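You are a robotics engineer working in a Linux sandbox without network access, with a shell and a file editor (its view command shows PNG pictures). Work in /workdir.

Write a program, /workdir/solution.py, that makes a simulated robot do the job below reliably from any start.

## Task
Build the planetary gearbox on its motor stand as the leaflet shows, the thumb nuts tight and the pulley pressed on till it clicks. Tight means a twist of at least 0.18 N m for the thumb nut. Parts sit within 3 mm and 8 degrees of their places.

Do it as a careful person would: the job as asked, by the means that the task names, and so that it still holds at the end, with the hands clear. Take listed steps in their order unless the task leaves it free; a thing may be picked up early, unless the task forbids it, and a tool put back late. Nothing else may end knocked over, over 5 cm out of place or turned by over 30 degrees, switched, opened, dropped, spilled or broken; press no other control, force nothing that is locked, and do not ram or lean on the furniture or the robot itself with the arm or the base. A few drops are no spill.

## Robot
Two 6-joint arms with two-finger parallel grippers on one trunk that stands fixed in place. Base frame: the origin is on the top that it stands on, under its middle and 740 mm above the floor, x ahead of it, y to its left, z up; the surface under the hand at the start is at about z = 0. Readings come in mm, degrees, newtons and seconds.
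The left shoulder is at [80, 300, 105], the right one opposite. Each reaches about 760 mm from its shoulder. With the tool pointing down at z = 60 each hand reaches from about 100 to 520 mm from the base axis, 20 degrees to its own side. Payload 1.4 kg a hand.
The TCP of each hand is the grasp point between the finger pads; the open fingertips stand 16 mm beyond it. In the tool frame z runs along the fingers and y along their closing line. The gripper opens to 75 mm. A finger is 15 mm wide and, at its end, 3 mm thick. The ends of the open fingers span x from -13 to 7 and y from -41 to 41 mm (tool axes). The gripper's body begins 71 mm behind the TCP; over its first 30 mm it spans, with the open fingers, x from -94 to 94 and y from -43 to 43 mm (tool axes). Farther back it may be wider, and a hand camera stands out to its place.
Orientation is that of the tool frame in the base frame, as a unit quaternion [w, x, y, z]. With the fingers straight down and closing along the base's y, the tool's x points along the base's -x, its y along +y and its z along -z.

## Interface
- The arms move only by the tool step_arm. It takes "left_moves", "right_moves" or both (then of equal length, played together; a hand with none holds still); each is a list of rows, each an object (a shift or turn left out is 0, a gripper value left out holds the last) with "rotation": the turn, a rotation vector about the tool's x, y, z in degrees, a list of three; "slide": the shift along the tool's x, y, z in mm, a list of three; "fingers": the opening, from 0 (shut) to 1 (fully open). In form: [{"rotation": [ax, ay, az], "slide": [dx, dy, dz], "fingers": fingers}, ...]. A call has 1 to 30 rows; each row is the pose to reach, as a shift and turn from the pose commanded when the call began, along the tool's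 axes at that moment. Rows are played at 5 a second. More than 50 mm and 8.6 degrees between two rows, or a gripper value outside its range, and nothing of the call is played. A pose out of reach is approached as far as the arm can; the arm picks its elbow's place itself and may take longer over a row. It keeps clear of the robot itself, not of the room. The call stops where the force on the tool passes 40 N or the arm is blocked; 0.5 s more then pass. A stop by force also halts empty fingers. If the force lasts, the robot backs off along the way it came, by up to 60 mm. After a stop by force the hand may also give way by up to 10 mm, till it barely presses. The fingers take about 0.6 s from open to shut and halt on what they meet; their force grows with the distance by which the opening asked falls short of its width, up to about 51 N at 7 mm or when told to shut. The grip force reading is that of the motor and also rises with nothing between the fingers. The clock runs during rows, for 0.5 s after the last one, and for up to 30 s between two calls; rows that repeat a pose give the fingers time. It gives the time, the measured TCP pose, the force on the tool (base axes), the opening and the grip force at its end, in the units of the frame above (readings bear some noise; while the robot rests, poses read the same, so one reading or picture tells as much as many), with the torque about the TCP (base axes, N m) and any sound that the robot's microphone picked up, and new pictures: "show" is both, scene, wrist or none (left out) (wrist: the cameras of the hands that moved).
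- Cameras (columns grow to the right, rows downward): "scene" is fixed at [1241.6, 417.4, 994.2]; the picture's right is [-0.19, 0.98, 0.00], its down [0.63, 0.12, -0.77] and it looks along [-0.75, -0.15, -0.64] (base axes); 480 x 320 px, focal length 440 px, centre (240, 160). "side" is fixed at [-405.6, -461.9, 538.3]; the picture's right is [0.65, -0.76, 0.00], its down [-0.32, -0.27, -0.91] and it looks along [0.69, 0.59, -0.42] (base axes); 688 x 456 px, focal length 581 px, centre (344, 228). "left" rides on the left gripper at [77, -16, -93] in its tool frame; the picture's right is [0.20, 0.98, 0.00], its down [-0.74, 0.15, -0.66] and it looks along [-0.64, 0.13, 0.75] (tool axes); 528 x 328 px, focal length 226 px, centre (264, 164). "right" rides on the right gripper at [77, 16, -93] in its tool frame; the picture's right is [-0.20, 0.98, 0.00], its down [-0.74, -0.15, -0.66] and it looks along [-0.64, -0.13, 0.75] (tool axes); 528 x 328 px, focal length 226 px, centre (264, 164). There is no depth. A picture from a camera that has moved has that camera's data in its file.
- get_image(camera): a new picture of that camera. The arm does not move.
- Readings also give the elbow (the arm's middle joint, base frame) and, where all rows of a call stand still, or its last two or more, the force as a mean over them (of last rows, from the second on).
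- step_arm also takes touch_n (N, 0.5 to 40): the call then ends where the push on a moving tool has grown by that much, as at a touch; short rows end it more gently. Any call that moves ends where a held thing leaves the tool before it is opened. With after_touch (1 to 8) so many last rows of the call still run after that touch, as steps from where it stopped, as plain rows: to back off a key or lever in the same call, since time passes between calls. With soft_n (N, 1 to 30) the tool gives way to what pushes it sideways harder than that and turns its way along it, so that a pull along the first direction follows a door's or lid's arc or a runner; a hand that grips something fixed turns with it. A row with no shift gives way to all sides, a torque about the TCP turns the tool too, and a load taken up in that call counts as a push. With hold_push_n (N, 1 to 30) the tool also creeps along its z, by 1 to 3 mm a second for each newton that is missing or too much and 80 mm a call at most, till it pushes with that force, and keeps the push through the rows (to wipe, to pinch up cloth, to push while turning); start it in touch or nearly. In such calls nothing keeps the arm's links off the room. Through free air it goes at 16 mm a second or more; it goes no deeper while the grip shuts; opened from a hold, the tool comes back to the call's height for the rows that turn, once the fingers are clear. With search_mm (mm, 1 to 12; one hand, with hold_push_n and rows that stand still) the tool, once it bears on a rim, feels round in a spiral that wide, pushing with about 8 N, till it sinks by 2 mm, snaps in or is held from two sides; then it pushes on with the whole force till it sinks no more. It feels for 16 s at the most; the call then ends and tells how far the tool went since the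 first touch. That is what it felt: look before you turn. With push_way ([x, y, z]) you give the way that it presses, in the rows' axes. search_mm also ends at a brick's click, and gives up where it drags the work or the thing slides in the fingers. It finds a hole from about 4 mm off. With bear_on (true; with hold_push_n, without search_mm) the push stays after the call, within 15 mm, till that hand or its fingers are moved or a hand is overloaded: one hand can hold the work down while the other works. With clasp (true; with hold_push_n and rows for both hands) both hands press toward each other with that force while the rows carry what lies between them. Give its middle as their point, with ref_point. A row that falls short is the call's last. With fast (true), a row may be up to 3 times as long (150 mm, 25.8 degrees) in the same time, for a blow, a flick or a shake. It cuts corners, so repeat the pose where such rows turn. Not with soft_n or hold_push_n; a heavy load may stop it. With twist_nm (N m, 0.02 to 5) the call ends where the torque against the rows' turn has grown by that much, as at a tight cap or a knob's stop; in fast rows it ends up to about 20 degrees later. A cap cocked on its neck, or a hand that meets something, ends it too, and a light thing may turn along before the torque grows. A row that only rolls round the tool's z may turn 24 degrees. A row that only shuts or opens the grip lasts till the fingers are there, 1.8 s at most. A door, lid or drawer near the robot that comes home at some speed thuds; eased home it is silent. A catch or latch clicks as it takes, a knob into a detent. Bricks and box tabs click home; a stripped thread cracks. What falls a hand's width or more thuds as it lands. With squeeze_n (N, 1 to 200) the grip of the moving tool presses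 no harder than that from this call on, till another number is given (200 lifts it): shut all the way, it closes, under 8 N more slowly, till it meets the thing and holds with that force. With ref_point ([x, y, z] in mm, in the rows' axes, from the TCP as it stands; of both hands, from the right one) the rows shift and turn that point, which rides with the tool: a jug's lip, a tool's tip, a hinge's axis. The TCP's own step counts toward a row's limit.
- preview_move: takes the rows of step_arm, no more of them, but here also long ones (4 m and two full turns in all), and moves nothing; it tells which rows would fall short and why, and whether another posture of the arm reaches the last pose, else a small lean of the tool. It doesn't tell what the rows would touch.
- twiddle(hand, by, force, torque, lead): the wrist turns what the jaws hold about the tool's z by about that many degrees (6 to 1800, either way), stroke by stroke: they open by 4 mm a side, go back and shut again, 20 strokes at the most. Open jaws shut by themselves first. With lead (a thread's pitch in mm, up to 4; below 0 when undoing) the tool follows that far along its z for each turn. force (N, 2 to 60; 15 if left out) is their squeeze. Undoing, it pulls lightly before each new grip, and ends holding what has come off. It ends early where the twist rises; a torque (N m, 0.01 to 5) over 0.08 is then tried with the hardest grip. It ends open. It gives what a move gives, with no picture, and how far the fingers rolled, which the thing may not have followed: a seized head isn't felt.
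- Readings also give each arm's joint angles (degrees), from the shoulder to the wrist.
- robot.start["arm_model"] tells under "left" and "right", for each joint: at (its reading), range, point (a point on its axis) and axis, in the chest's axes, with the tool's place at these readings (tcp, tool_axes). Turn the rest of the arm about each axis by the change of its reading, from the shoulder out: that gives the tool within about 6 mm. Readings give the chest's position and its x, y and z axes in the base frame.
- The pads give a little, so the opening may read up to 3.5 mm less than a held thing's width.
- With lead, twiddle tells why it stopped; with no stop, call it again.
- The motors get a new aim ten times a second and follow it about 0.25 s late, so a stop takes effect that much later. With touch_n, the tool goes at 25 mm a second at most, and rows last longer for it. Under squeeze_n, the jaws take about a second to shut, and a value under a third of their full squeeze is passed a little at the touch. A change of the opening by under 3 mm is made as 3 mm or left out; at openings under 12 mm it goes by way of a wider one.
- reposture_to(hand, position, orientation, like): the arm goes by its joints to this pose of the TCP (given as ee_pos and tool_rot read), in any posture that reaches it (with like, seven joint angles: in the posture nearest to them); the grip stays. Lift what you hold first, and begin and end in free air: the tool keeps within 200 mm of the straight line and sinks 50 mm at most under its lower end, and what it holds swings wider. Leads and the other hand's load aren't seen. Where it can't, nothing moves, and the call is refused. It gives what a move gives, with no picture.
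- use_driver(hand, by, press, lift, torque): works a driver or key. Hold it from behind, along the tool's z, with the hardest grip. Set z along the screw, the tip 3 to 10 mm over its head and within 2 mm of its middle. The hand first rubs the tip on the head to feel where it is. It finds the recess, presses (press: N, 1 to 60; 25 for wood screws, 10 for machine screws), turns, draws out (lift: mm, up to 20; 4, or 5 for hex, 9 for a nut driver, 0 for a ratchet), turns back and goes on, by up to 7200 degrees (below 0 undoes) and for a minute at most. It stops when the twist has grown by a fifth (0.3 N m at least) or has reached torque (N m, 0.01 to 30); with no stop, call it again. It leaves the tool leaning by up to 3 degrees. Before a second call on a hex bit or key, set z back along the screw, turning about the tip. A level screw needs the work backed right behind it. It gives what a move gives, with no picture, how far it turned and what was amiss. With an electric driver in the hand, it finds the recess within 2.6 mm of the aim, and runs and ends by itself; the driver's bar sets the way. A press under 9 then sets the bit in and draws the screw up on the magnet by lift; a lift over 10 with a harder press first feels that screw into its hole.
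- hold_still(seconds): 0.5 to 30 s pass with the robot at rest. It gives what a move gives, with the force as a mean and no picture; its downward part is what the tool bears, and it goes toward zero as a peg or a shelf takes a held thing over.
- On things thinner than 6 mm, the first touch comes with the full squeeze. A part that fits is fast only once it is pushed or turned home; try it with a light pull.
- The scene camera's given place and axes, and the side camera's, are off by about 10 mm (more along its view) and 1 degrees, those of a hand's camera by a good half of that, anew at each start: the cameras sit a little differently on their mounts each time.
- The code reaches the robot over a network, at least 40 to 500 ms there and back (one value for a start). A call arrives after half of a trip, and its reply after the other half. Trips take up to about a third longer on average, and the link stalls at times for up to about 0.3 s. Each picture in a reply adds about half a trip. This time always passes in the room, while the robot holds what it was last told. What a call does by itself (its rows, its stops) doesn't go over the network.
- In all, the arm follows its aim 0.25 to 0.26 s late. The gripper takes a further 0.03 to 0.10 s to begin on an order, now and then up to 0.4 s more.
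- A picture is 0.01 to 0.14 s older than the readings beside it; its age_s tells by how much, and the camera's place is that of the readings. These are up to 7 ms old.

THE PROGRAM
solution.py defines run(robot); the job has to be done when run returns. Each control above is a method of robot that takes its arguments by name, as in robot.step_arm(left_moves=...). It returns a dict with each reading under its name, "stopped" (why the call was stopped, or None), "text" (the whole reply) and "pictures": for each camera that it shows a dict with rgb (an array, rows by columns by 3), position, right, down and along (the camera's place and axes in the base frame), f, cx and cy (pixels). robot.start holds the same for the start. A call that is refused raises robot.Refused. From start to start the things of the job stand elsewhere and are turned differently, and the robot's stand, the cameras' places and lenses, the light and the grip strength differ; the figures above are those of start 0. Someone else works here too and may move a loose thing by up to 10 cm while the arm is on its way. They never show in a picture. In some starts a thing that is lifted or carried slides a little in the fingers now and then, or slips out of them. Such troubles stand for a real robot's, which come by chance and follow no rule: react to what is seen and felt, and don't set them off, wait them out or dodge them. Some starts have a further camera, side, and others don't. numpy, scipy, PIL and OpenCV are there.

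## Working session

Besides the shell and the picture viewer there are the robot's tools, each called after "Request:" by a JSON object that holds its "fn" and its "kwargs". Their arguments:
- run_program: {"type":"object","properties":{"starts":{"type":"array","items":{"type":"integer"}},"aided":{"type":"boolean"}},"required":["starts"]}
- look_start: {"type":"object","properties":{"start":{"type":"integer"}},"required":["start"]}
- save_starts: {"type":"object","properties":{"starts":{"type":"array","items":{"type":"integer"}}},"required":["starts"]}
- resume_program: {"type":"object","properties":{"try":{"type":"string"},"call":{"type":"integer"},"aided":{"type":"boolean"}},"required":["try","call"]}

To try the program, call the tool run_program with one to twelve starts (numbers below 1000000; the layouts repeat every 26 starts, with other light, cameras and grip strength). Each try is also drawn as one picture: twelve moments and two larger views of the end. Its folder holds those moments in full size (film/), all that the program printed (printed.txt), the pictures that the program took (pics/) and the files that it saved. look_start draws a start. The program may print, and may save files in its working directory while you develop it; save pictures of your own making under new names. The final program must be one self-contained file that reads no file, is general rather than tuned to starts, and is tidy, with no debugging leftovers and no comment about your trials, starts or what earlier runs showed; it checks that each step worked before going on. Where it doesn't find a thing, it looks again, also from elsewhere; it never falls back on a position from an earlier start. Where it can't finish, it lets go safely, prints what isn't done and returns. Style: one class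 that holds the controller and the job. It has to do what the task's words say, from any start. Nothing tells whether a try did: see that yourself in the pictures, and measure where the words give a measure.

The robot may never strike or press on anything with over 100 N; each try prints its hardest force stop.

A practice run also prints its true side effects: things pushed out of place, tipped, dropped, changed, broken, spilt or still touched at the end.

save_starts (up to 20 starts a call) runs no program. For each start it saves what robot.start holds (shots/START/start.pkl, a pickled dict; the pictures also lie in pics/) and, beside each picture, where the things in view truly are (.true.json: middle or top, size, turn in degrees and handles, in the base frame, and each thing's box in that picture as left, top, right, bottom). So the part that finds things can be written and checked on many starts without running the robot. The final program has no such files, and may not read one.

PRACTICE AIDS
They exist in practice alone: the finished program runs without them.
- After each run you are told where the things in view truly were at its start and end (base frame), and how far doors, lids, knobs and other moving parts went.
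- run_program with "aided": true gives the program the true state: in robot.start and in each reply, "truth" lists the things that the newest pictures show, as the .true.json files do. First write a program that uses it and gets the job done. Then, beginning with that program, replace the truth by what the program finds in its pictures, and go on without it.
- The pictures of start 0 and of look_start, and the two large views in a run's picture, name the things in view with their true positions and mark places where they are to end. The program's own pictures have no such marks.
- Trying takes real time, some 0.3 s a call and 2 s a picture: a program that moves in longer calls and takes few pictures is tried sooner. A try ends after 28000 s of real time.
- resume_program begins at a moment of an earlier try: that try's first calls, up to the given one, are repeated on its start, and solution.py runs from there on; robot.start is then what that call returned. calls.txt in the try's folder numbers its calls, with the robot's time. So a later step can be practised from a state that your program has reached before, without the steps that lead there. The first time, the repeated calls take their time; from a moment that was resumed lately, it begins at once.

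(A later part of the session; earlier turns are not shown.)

View /workdir/view/a.png

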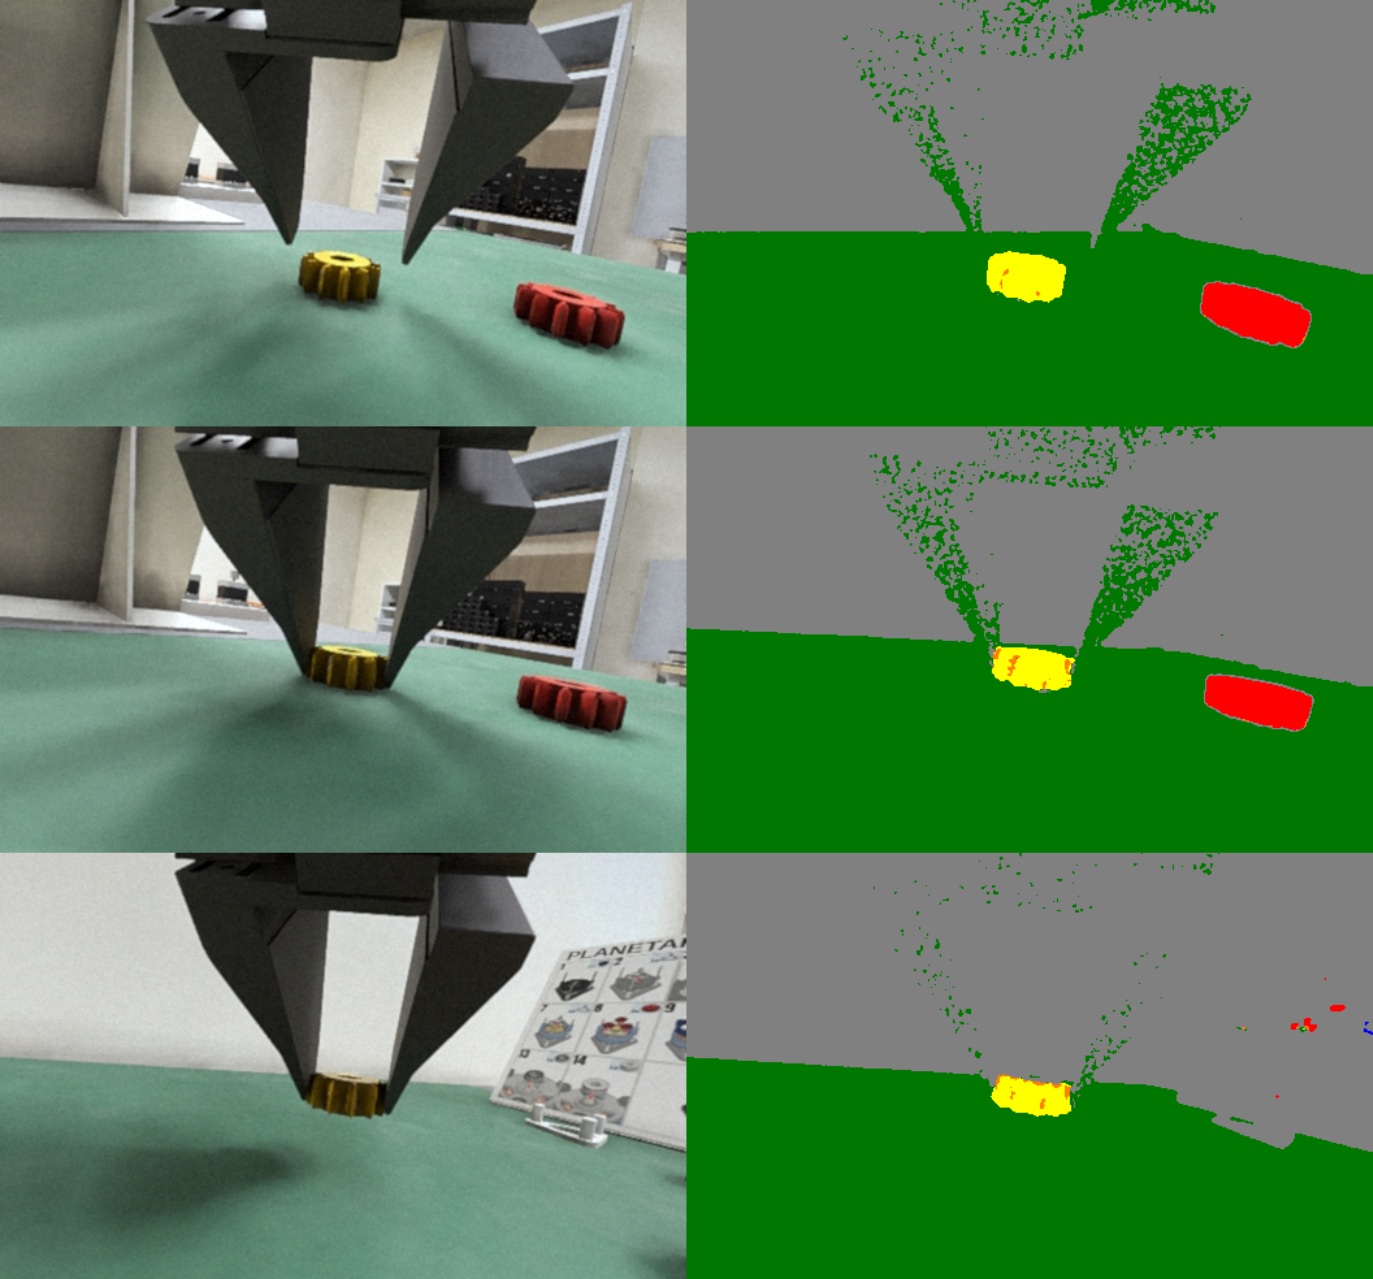

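```bash
cd /workdir && f(){ grep -v "stops so far': [0-9]*}$" runs/032_start$1/printed.txt | grep -v "BAD \['plan[^]]*\]$" | cut -c1-170 | awk "/^== $2/{p=1} /^== $3/{p=0} p" | grep -v "TRUE\|line up"; }; f 3 07 08 | head -60; echo; f 16 01 02 | head -40;  echo; f 24 13 14 | head -40
```

```text
== 07 call 290 t=726 real 838 cpu 65
   look 106 BAD ['carrier 0.09 c0.28 s2 e1.0 x1.4']
== fail2 call 293 t=736 real 846 cpu 67
Step 8: the carrier is not where it was seen.
    #303 settle [ 4.91 -1.74  3.96  0.45  0.77 -0.11] 
    #305 settle [-1.34 -0.14  0.65 -0.13 -0.24  0.01] 
  grasp carrier right at [ 605. -487.] cost 10.9 tilt 30 direct True q [-16.  53.  47.  52. 103.  25.]
    width 60.4 inhand [-0.33  0.14 -1.97  0.23  0.11 -0.69]
    #321 sink 14.0 [-1.11 -1.11 15.47  0.01  0.33  0.01] 
    #322 sink 7.5 [-0.68 -0.35  7.47 -0.18  0.15  0.08] 
    #323 sink -0.5 [-1.12 -1.2   5.87 -0.2   1.1  -0.16] 
    #324 wriggle [-1.23 -0.82  5.82 -0.3   1.11 -0.57] 
    #325 wriggle [-0.92 -1.21  5.15 -0.14  1.05 -0.49] 
    #326 seen [-1.16 -1.53  5.87 -0.17  1.26 -0.1 ] true [-0.39 -0.99  4.7   0.48]
    #331 sink 13.1 [-0.64  0.45 13.59  0.04  0.12  0.01] 
    #332 sink 5.6 [0.04 0.54 6.02 0.16 0.03 0.  ] 
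    #333 sink -2.0 [-1.81 -0.4   5.65 -0.18  1.07 -0.47] 
    #334 wriggle [-1.64 -1.32  5.43 -0.31  0.8  -0.9 ] 
    #335 wriggle [-1.24 -1.64  4.36 -0.41  0.83 -0.65] 
    #336 seen [-1.48 -1.56  5.57 -0.35  1.16 -0.69] true [-1.44 -0.68  4.7  -0.52]
    #343 sink 14.0 [ 0.08 -0.08 14.5   0.18  0.22 -0.2 ] 
    #344 sink 6.5 [-0.83  0.67  6.34  0.28  0.09 -0.36] 
    #345 sink -1.7 [-1.95 -0.88  5.76 -0.27  0.9  -0.4 ] 
    #346 wriggle [-1.68 -1.17  5.27 -0.52  0.98 -0.81] 
    #347 wriggle [-1.44 -1.16  5.2  -0.59  1.37 -0.56] 
    #348 seen [-1.27 -1.58  5.92 -0.55  1.53 -0.45] true [-0.51 -1.05  4.7  -0.52]
== fail3 call 348 t=897 real 1361 cpu 75
Step 8: the carrier does not go into its seat.
  grasp carrier right at [ 322. -380.] cost 0.5 tilt 0 direct True q [-16.  10. 112.  59.  90.   1.]
    width 60.4 inhand [ 0.16 -0.13  0.25  0.08 -0.24  0.45]
    #379 sink 13.5 [-0.41 -0.22 13.58 -0.19  0.13  0.07] 
    #380 sink 5.6 [-0.44 -0.02  6.29  0.07  0.43 -0.09] 
    #381 sink -1.7 [-1.02 -0.08  5.8  -0.21  0.94 -0.24] 
    #382 wriggle [-0.81  0.13  5.76 -0.18  0.82 -0.65] 
    #383 wriggle [-0.6   0.59  5.68 -0.11  0.97 -0.65] 
    #384 seen [-0.58  0.75  5.97 -0.1   0.97 -0.55] true [-0.84  1.22  4.7   0.48]
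    #391 sink 14.0 [-0.27  0.59 14.58  0.02  0.05  0.14] 
    #392 sink 6.6 [ 0.41  0.69  6.29 -0.16 -0.14 -0.02] 
    #393 sink -1.7 [-1.28  0.51  5.77 -0.08  0.73 -0.18] 
    #394 wriggle [-1.33  1.03  5.86 -0.15  0.94 -0.34] 
    #395 wriggle [-0.95  0.84  5.81 -0.12  0.83 -0.75] 
    #396 seen [-0.93  0.89  6.06 -0.03  0.96 -0.75] true [-0.02  0.81  4.7  -0.52]
    #401 sink 14.0 [ 0.2  -0.41 12.92 -0.14 -0.18 -0.01] 
    #402 sink 4.9 [-1.03  0.24  6.03  0.01  0.45  0.32] 
    #403 sink -2.0 [-1.14  0.5   5.89  0.04  0.7  -0.01] 
    #404 wriggle [-1.07  0.27  5.93  0.08  0.95 -0.58] 
    #405 wriggle [ 0.46  0.72  0.96  0.14 -0.01 -0.58] 
    #406 sink -3.0 [0.7  0.71 0.96 0.33 0.17 0.15] 
    #407 seen [ 0.28  0.24  1.09  0.33 -0.09  1.23] true [-0.25 -0.06 -0.3   0.48]
    #411 free [ 0.39  0.42  1.38  0.3  -0.28  1.08] true [-0.37 -0.01 -0.3   1.48]

== 01 call 137 t=356 real 294 cpu 37
  grasp sun right at [ 320. -257.] cost 8.7 tilt 0 direct False q [  6.   8. 117.  53.  90.  33.]
    width 32.9 inhand [ 0.87 -0.08 -0.5   0.07 -0.32  0.03]
  grasp sun left at [139.  10.] cost 1.9 tilt 10 direct True q [ 74.   9. 113.  48.  89. -16.]
    width 32.9 inhand [-0.73  0.2  -0.45 -0.08  0.32  0.28]
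    #181 sink 7.8 [ 2.43  0.61 13.16 -0.03 -1.01  0.14] 
    #182 wriggle [ 2.66  0.22 13.26 -0.06 -1.05 -0.71] 
    #183 wriggle [ 1.85 -1.29 13.26 -0.2  -0.93 -0.5 ] 
    #184 seen [ 1.9  -2.1  13.49 -0.35 -0.97 -0.7 ] true [ 1.7  -2.14 13.5   0.  ]
    #191 sink 7.2 [ 2.41  0.54 13.16  0.08 -1.13 -0.01] 
    #192 wriggle [ 1.75 -0.39 13.06  0.04 -1.16 -0.75] 
    #193 wriggle [ 1.55 -0.65 12.93  0.01 -0.93 -0.64] 
    #194 seen [ 1.83 -1.15 13.37 -0.12 -1.01 -0.77] true [ 1.36 -1.2  13.5   0.  ]
    #201 sink 8.0 [ 3.4   0.29 13.35  0.19 -1.28 -0.04] 
    #202 wriggle [ 1.62 -0.56 13.45 -0.13 -0.98 -0.44] 
    #203 wriggle [ 1.47 -1.68 13.24 -0.13 -0.98 -0.44] 
    #204 seen [ 1.6  -1.99 13.48 -0.26 -0.99 -0.56] true [ 1.36 -1.2  13.5   0.  ]
== fail2 call 204 t=540 real 482 cpu 46
Step 2: the sun does not go into its seat.
    #219 sink 8.0 [-0.25 -0.03  8.64 -0.05  0.12  0.02] 
    #220 sink 0.6 [-0.15  0.36  0.19 -0.16 -0.13  0.02] 
    #221 sink -3.0 [ 0.25 -0.51 -0.03  0.09 -0.35 -0.1 ] 
    #222 seen [ 0.16 -0.01  0.21  0.04 -0.29  0.04] true [-0.27  0.34  0.5   0.  ]
    #226 free [-0.05 -0.05  0.17 -0.17 -0.   -0.01] true [-0.27  0.34  0.5   0.  ]

== 13 call 399 t=857 real 1930 cpu 77
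  grasp cover right at [ 550. -197.] cost 8.4 tilt 30 direct True q [ 15.  38.  77.  42. 107.  31.]
    #407 down [-0.11  0.31  0.35  0.27 -0.4   0.09] 
    width 40.8 inhand [ 0.18 -0.22 -0.03  0.26  0.16 -0.  ]
    #424 sink 11.3 [-0.21  0.03 13.71 -0.19 -0.05  0.04] 
    #425 sink 5.7 [-0.05  0.26  8.55 -0.17 -0.09 -0.06] 
    #426 wriggle [-0.79 -0.28  6.03  0.11  0.23 -0.38] 
    #427 sink -2.0 [-0.31 -0.31  2.26 -0.44 -0.09  0.03] 
    #428 wriggle [ 0.06  0.53  1.44 -0.25 -0.16 -0.08] 
    #429 wriggle [ 0.28  0.73  1.54 -0.21 -0.18 -0.24] 
    #430 seen [-0.25  0.48  1.58 -0.26 -0.08 -0.41] true [-0.45  0.12  1.   -0.  ]
    #439 sink 12.0 [ 0.5  -0.68 18.77 -0.63 -0.64 -0.2 ] 
    #440 wriggle [ 1.08 -3.   17.83 -0.82 -0.69 -0.51] 
    #441 wriggle [-0.05 -2.52 20.53 -1.02 -0.48 -0.76] 
    #442 seen [-0.09 -2.07 20.46 -0.52  0.23 -1.01] true [ 0.54 -2.97 20.   -1.  ]
    #451 sink 11.1 [ 1.23 -1.14 17.35 -0.62 -0.88  0.04] 
    #452 wriggle [ 0.97 -0.53 17.59 -0.58 -0.58 -0.33] 
    #453 wriggle [ 0.65 -1.95 17.24 -0.81 -0.48 -0.94] 
    #454 seen [ 0.18 -2.36 17.59 -0.48  0.24 -1.08] true [ 0.54 -2.97 17.   -1.  ]
== fail1 call 454 t=1011 real 2729 cpu 85
Step 14: the cover does not go into its seat.
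   look 161 BAD ['output plate 0.63 c1.00 s54 e0.9 x1.3', 'planet 0.31 c1.00 s10 e0.3 x1.4', 'planet 0.22 c1.00 s0 e0.3 x1.3']
    #469 sink 7.8 [-0.12  0.34  6.25  0.16 -0.07 -0.06] 
    #470 sink -1.8 [-0.23  0.05  0.59 -0.01 -0.05 -0.04] 
    #471 sink -3.0 [-0.44 -0.28  0.42 -0.06 -0.11 -0.21] 
    #472 seen [-0.17  0.01  0.41 -0.03 -0.1  -0.3 ] true [ 0.51 -0.91  0.   -0.  ]
    #476 free [ 0.09  0.29  0.21  0.02 -0.   -0.48] true [ 0.55  0.09  0.   -0.  ]
```

```bash
cd /workdir && for s in 0 6 16 24 2; do echo "--- $s"; grep -v "stops so far': [0-9]*}$" runs/032_start$s/printed.txt | grep -v "BAD \['plan[^]]*\]$" | awk "/^== 14/{p=1} /^== 17/{p=0} p" | python3 -c "
import sys,re
last=None;n=0;mx=0;out=[]
for l in sys.stdin:
    if 'TRUE' in l: continue
    if 'line up' in l: continue
    m=re.search(r'stroke (\d+) \[(.*?)\].*?61.0\], (-?\d+)',l)
    if m:
        v=[float(x) for x in m.group(2).split()]; n+=1
        if m.group(1)!='0': out.append('%.0f/%s'%((v[0]**2+v[1]**2)**.5,m.group(3)) if m.group(3)!=last else '%.0f'%(v[0]**2+v[1]**2)**.5); last=m.group(3)
        continue
    if out: print('    strokes',' '.join(out)); out=[]
    print(l.rstrip()[:150])
"; done | grep -v "width\|settle\|down " | head -150
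```

```text
--- 0
== 14 call 452 t=967 real 1773 cpu 99
  grasp nut left at [212.  -2.] cost 0.7 tilt 0 direct True q [56. 23. 98. 59. 89. 49.]
    #474 sink 7.0 [ 0.11 -0.57  6.85  0.07 -0.07 -0.06]
    #475 sink 3.0 [ 0.6  -0.98  5.85 -0.34 -0.09  0.45]
    #476 seen [ 1.01 -0.54  5.96 -0.27 -0.02  1.15]
    #480 free [ 1.17 -0.48  5.65 -0.13  0.06 -0.11]
    #480 strokes left tilt 10 span 220
    strokes 2/68 1 0 1 1 1 0 1 1 2 1
    #535 twists [0.0, 0.31, 0.37, 0.43]  true [([258.0, 202.0, 61.0], 68.0, 0)]
== 15 call 538 t=1137 real 2670 cpu 116
  grasp nut left at [102. -79.] cost 1.1 tilt 0 direct True q [77. 30. 86. 62. 89. 60.]
    #554 sink 7.0 [ 0.79 -0.2   5.94  0.09  0.11 -0.08]
    #555 sink 3.0 [ 1.39 -0.02  5.73 -0.18 -0.52 -0.07]
    #556 seen [ 1.42 -0.31  5.8  -0.14 -0.48 -0.18]
    #560 free [ 1.39 -0.38  5.68 -0.13 -0.3   0.22]
    #560 strokes left tilt 0 span 245
    strokes 1 1 1 1 1 1 1 0 1 1/67
    #610 twists [0.0, 0.27, 0.31, 0.47]  true [([257.0, 203.0, 61.0], 67.0, 0)]
== 16 call 613 t=1292 real 3696 cpu 134
  grasp nut left at [ 240. -208.] cost 5.4 tilt 15 direct True q [ 61.  62.  34.  79.  74. 101.]
    #639 sink 6.1 [ 0.36 -0.38  6.46 -0.42 -0.31  0.03]
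    #640 sink 3.0 [-0.33 -0.42  5.23 -0.06  0.07  0.28]
    #641 seen [ 0.45 -0.17  5.33 -0.05  0.05  0.21]
    #645 free [ 0.6  -0.16  5.49  0.04  0.37 -0.52]
    #645 strokes left tilt 10 span 220
    strokes 0 1 2 1/66 2 1 0 0/65 0 2/64 1/63
    #700 twists [0.0, 0.29, 0.36, 0.53]  true [([251.0, 200.0, 61.0], 63.0, 0)]
--- 6
== 14 call 503 t=1068 real 1861 cpu 110
  grasp nut left at [79. 86.] cost 0.9 tilt 0 direct True q [ 81.  -1. 125.  52.  91.  19.]
    #522 sink 7.0 [-0.47  0.08 12.61 -0.3  -0.58  0.01]
    #523 wriggle [ 0.58 -0.02  6.55 -0.16 -0.14 -0.8 ]
    #524 sink 3.0 [ 0.64 -0.81  6.21 -0.49 -0.46 -0.13]
    #525 seen [ 0.51 -0.95  6.31 -0.4  -0.46 -0.1 ]
    #529 free [ 0.52 -0.73  6.14 -0.37 -0.36 -0.64]
    #529 strokes left tilt 10 span 220
    strokes 1/-41 1 1 0 2 1 1 0 1 2 2
    #584 twists [0.0, 0.24, 0.32, 0.41]  true [([305.0, 167.0, 61.0], -41.0, 0)]
== 15 call 587 t=1236 real 3006 cpu 128
  grasp nut left at [ 168. -143.] cost 1.7 tilt 0 direct True q [72. 50. 52. 75. 91. 58.]
    #611 sink 6.4 [ 0.85 -0.16  7.38 -0.14 -0.24 -0.04]
    #612 sink 3.0 [ 0.67 -0.21  5.41 -0.12  0.1   0.12]
    #613 seen [ 0.74 -0.13  5.47 -0.08  0.11  0.06]
    #617 free [ 0.35 -0.14  5.5  -0.04  0.21  0.67]
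    #617 strokes left tilt 10 span 220
    strokes 1/-42 1 1 1/-43 1 1 1 0 1 2/-44
   look 243 BAD ['output plate 0.39 c1.00 s2 e0.3 x1.2']
    strokes 1
    #672 twists [0.0, 0.32, 0.35, 0.49]  true [([303.0, 165.0, 61.0], -44.0, 0)]
== 16 call 675 t=1410 real 4152 cpu 147
   look 255 BAD ['output plate 0.37 c1.00 s0 e0.2 x0.9']
   look 259 BAD ['output plate 0.37 c1.00 s0 e0.3 x1.0']
  grasp nut right at [ -98. -222.] cost 8.6 tilt 0 direct False q [143. -13. 136.  57.  91.  34.]
  grasp nut left at [141.  11.] cost 0.9 tilt 0 direct True q [ 70.  16. 107.  55.  91.  38.]
    #784 sink 7.0 [-0.35 -0.12  6.91  0.09 -0.15  0.09]
    #785 sink 3.0 [-0.06 -0.12  5.5  -0.11  0.16  0.25]
    #786 seen [ 0.63  0.07  5.52 -0.07  0.15  0.46]
    #790 free [0.84 0.17 5.28 0.06 0.14 0.31]
    #790 strokes left tilt 10 span 220
    strokes 2 0 2 1 1 1 1 1 1 1 3/-45
    #847 twists [0.0, 0.25, 0.4, 0.29, 0.33, 0.47]  true [([304.0, 165.0, 61.0], -45.0, 0)]
--- 16
== 14 call 668 t=1659 real 3183 cpu 119
  grasp nut left at [ 284. -173.] cost 4.7 tilt 20 direct True q [64. 53. 47. 61. 89. -9.]
    #689 sink 6.4 [ 1.52 -2.63 12.6  -1.08 -0.77 -0.09]
    #690 wriggle [ 0.75 -3.11 12.24 -1.15 -0.38 -0.51]
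    #691 wriggle [ 0.37 -3.95 12.51 -1.05 -0.32 -0.51]
    #692 seen [ 1.7  -3.94 12.65 -1.06 -0.35 -0.4 ]
    #699 sink 6.6 [ 1.42 -3.61 12.5  -1.14 -0.59 -0.02]
    #700 wriggle [ 1.43 -3.85 12.52 -1.18 -0.58 -0.5 ]
    #701 wriggle [ 1.01 -3.64 12.49 -1.36 -0.22 -0.8 ]
    #702 seen [ 1.53 -3.5  12.68 -1.37 -0.21 -0.23]
    #705 sink 7.0 [ 2.13 -3.03 12.35 -0.99 -0.61  0.09]
    #706 wriggle [ 1.57 -3.21 12.37 -1.1  -0.7  -0.72]
    #707 wriggle [ 1.37 -3.23 12.33 -1.26 -0.31 -0.32]
    #708 seen [ 1.55 -3.45 12.58 -1.29 -0.27 -0.45]
== fail4 call 708 t=1779 real 3928 cpu 126
Step 15: the nut does not go into its seat.
    #717 sink 6.6 [ 0.21 -0.24  6.41  0.17  0.01  0.08]
    #718 sink 3.0 [-0.32 -0.12  6.29 -0.2  -0.04  0.04]
    #719 seen [ 0.22 -0.26  6.32 -0.17 -0.04  0.14]
    #723 free [ 0.36 -0.29  6.22 -0.21  0.02  1.28]
    #723 strokes left tilt 10 span 170
    strokes 0/160 0 0 0 1 1 0 1 0 1 1 1 3 1
    #789 twists [0.0, 0.39, 0.44]  true [([426.0, 133.0, 61.0], 155.0, 0)]
== 15 call 792 t=1953 real 5130 cpu 142
  grasp nut right at [ 369. -286.] cost 8.9 tilt 30 direct True q [  5.  -7. 135.  20.  94.   7.]
    #816 sink 7.0 [ 0.82 -1.12  6.57  0.01 -0.11 -0.11]
    #817 sink 3.0 [ 0.84  0.1   5.85  0.09 -0.44 -0.04]
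    #818 seen [ 0.99 -0.68  6.2   0.09 -0.44 -0.15]
    #822 free [ 1.   -0.79  6.16  0.18 -0.38 -0.94]
    #822 strokes left tilt 10 span 165
    strokes 1/155 2 1 1 1/154 1 0 0 1/153 1 1 1/152 0 3/150 2/146
    #893 twists [0.0, 0.49, 0.55]  true [([419.0, 133.0, 61.0], 146.0, 0)]
== 16 call 896 t=2174 real 6557 cpu 161
  grasp nut right at [ 374. -405.] cost 8.7 tilt 0 direct False q [-13.  22. 100.  57.  91. -41.]
  grasp nut left at [171.   9.] cost 1.3 tilt 20 direct True q [ 68.   3. 122.  36.  89.  -7.]
    #939 sink 7.0 [-0.38 -1.19  6.34 -0.03  0.01  0.06]
    #940 sink 3.0 [ 0.04 -0.99  6.55 -0.47  0.23  0.02]
    #941 seen [-0.23 -1.28  6.52 -0.36  0.18  0.22]
    #945 free [-0.3  -1.31  6.28 -0.27  0.09 -0.08]
    #945 strokes left tilt 20 span 110
    strokes 1 1 0 0 2 1 1 1 1 1 1 0 1 0 0 0 1 1 0 2 1/143 1/141
    #1043 twists [0.0, 0.49, 0.44]  true [([423.0, 135.0, 61.0], 135.0, 0)]
   look 392 BAD ['cover 0.31 c0.95 s33 e0.7 x2.0']
--- 24
== 14 call 476 t=1054 real 2979 cpu 88
  grasp nut left at [201.  63.] cost 1.2 tilt 10 direct True q [ 61.   3. 121.  45.  92.   3.]
    #498 sink 5.5 [-0.02 -0.93  6.2  -0.21 -0.3  -0.03]
    #499 sink 3.0 [ 0.24 -0.87  5.92 -0.46 -0.54  0.08]
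    #500 seen [ 0.05 -1.07  6.08 -0.46 -0.52 -0.13]
    #504 free [ 0.21 -0.83  6.14 -0.29 -0.56 -0.54]
    #504 strokes left tilt 10 span 165
    strokes 0/-88 2/-87 2 1 1 0 1 0 1 2 1 1 2 3/-88 5
    #575 twists [0.0, 0.24, 0.29, 0.39, 0.38]  true [([409.0, 88.0, 61.0], -91.0, 0)]
== 15 call 578 t=1240 real 4075 cpu 106
   #580 t=1245 step_arm {'right hand out of reach, approached as far as the arm can': "row 6 (row 6: the arm would meet the robot's body; short by 8.0
== fail2 call 580 t=1245 real 4078 cpu 106
Step 16: the arm was stopped: None.
  grasp nut right at [ 399. -367.] cost 3.7 tilt 20 direct True q [-11.  11. 115.  38.  92.   5.]
    #604 sink 6.1 [ 0.06  0.06  8.44 -0.24 -0.31 -0.23]
    #605 sink 3.0 [ 0.79 -0.44  6.39 -0.03 -0.51  0.08]
    #606 seen [ 0.63 -0.79  6.34 -0.04 -0.48  0.37]
    #610 free [ 0.6  -1.04  6.11 -0.1  -0.37 -0.02]
    #610 strokes left tilt 10 span 165
    strokes 1/-91 1/-92 1 1/-93 1 1/-94 1 1 0/-95 1/-97 2 0/-98 0 4/-99 5/-100
    #682 twists [0.0, 0.29, 0.43, 0.48]  true [([400.0, 89.0, 61.0], -100.0, 0)]
== 16 call 685 t=1433 real 5365 cpu 124
   #687 t=1439 step_arm {'right hand out of reach, approached as far as the arm can': "row 8 (row 8: the arm would meet the robot's body; short by 27.
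== fail3 call 687 t=1439 real 5369 cpu 124
Step 17: the arm was stopped: None.
  grasp nut right at [ 259. -346.] cost 6.4 tilt 30 direct True q [-26. -17. 142.  50.  61. -72.]
    #713 sink 7.0 [ 0.94  0.28  8.85  0.27 -0.18  0.16]
    #714 sink 3.0 [ 0.52  0.96  6.07  0.34 -0.22 -0.34]
    #715 seen [ 1.25  0.6   6.24  0.31 -0.21 -0.47]
    #719 free [ 1.35  0.38  6.18  0.06 -0.14 -1.67]
    #719 strokes left tilt 30 span 125
    strokes 2 2 1 1 1 0 1 1 1 1 0/-101 1 0 0 1 0 1 2 0
    #806 twists [0.0, 0.31, 0.42]  true [([401.0, 88.0, 61.0], -101.0, 0)]
--- 2
== 14 call 776 t=1557 real 4291 cpu 142
  grasp nut left at [170. 100.] cost 1.2 tilt 0 direct True q [ 51.  -6. 131.  53.  91.  81.]
    #798 sink 6.6 [ 0.04 -1.17 11.7  -0.95 -0.31  0.16]
    #799 wriggle [-0.38  0.73  5.96  0.35  0.04 -1.23]
    #800 sink 3.0 [-0.16  1.14  5.51  0.25  0.04  0.1 ]
    #801 seen [-0.03  0.61  5.57  0.14  0.07 -1.16]
    #805 free [-0.23  0.49  5.66  0.1   0.21 -1.36]
    #805 strokes left tilt 10 span 220
    strokes 1/87 1 0/86 1 0 1 0 0 1 1 2/85
```

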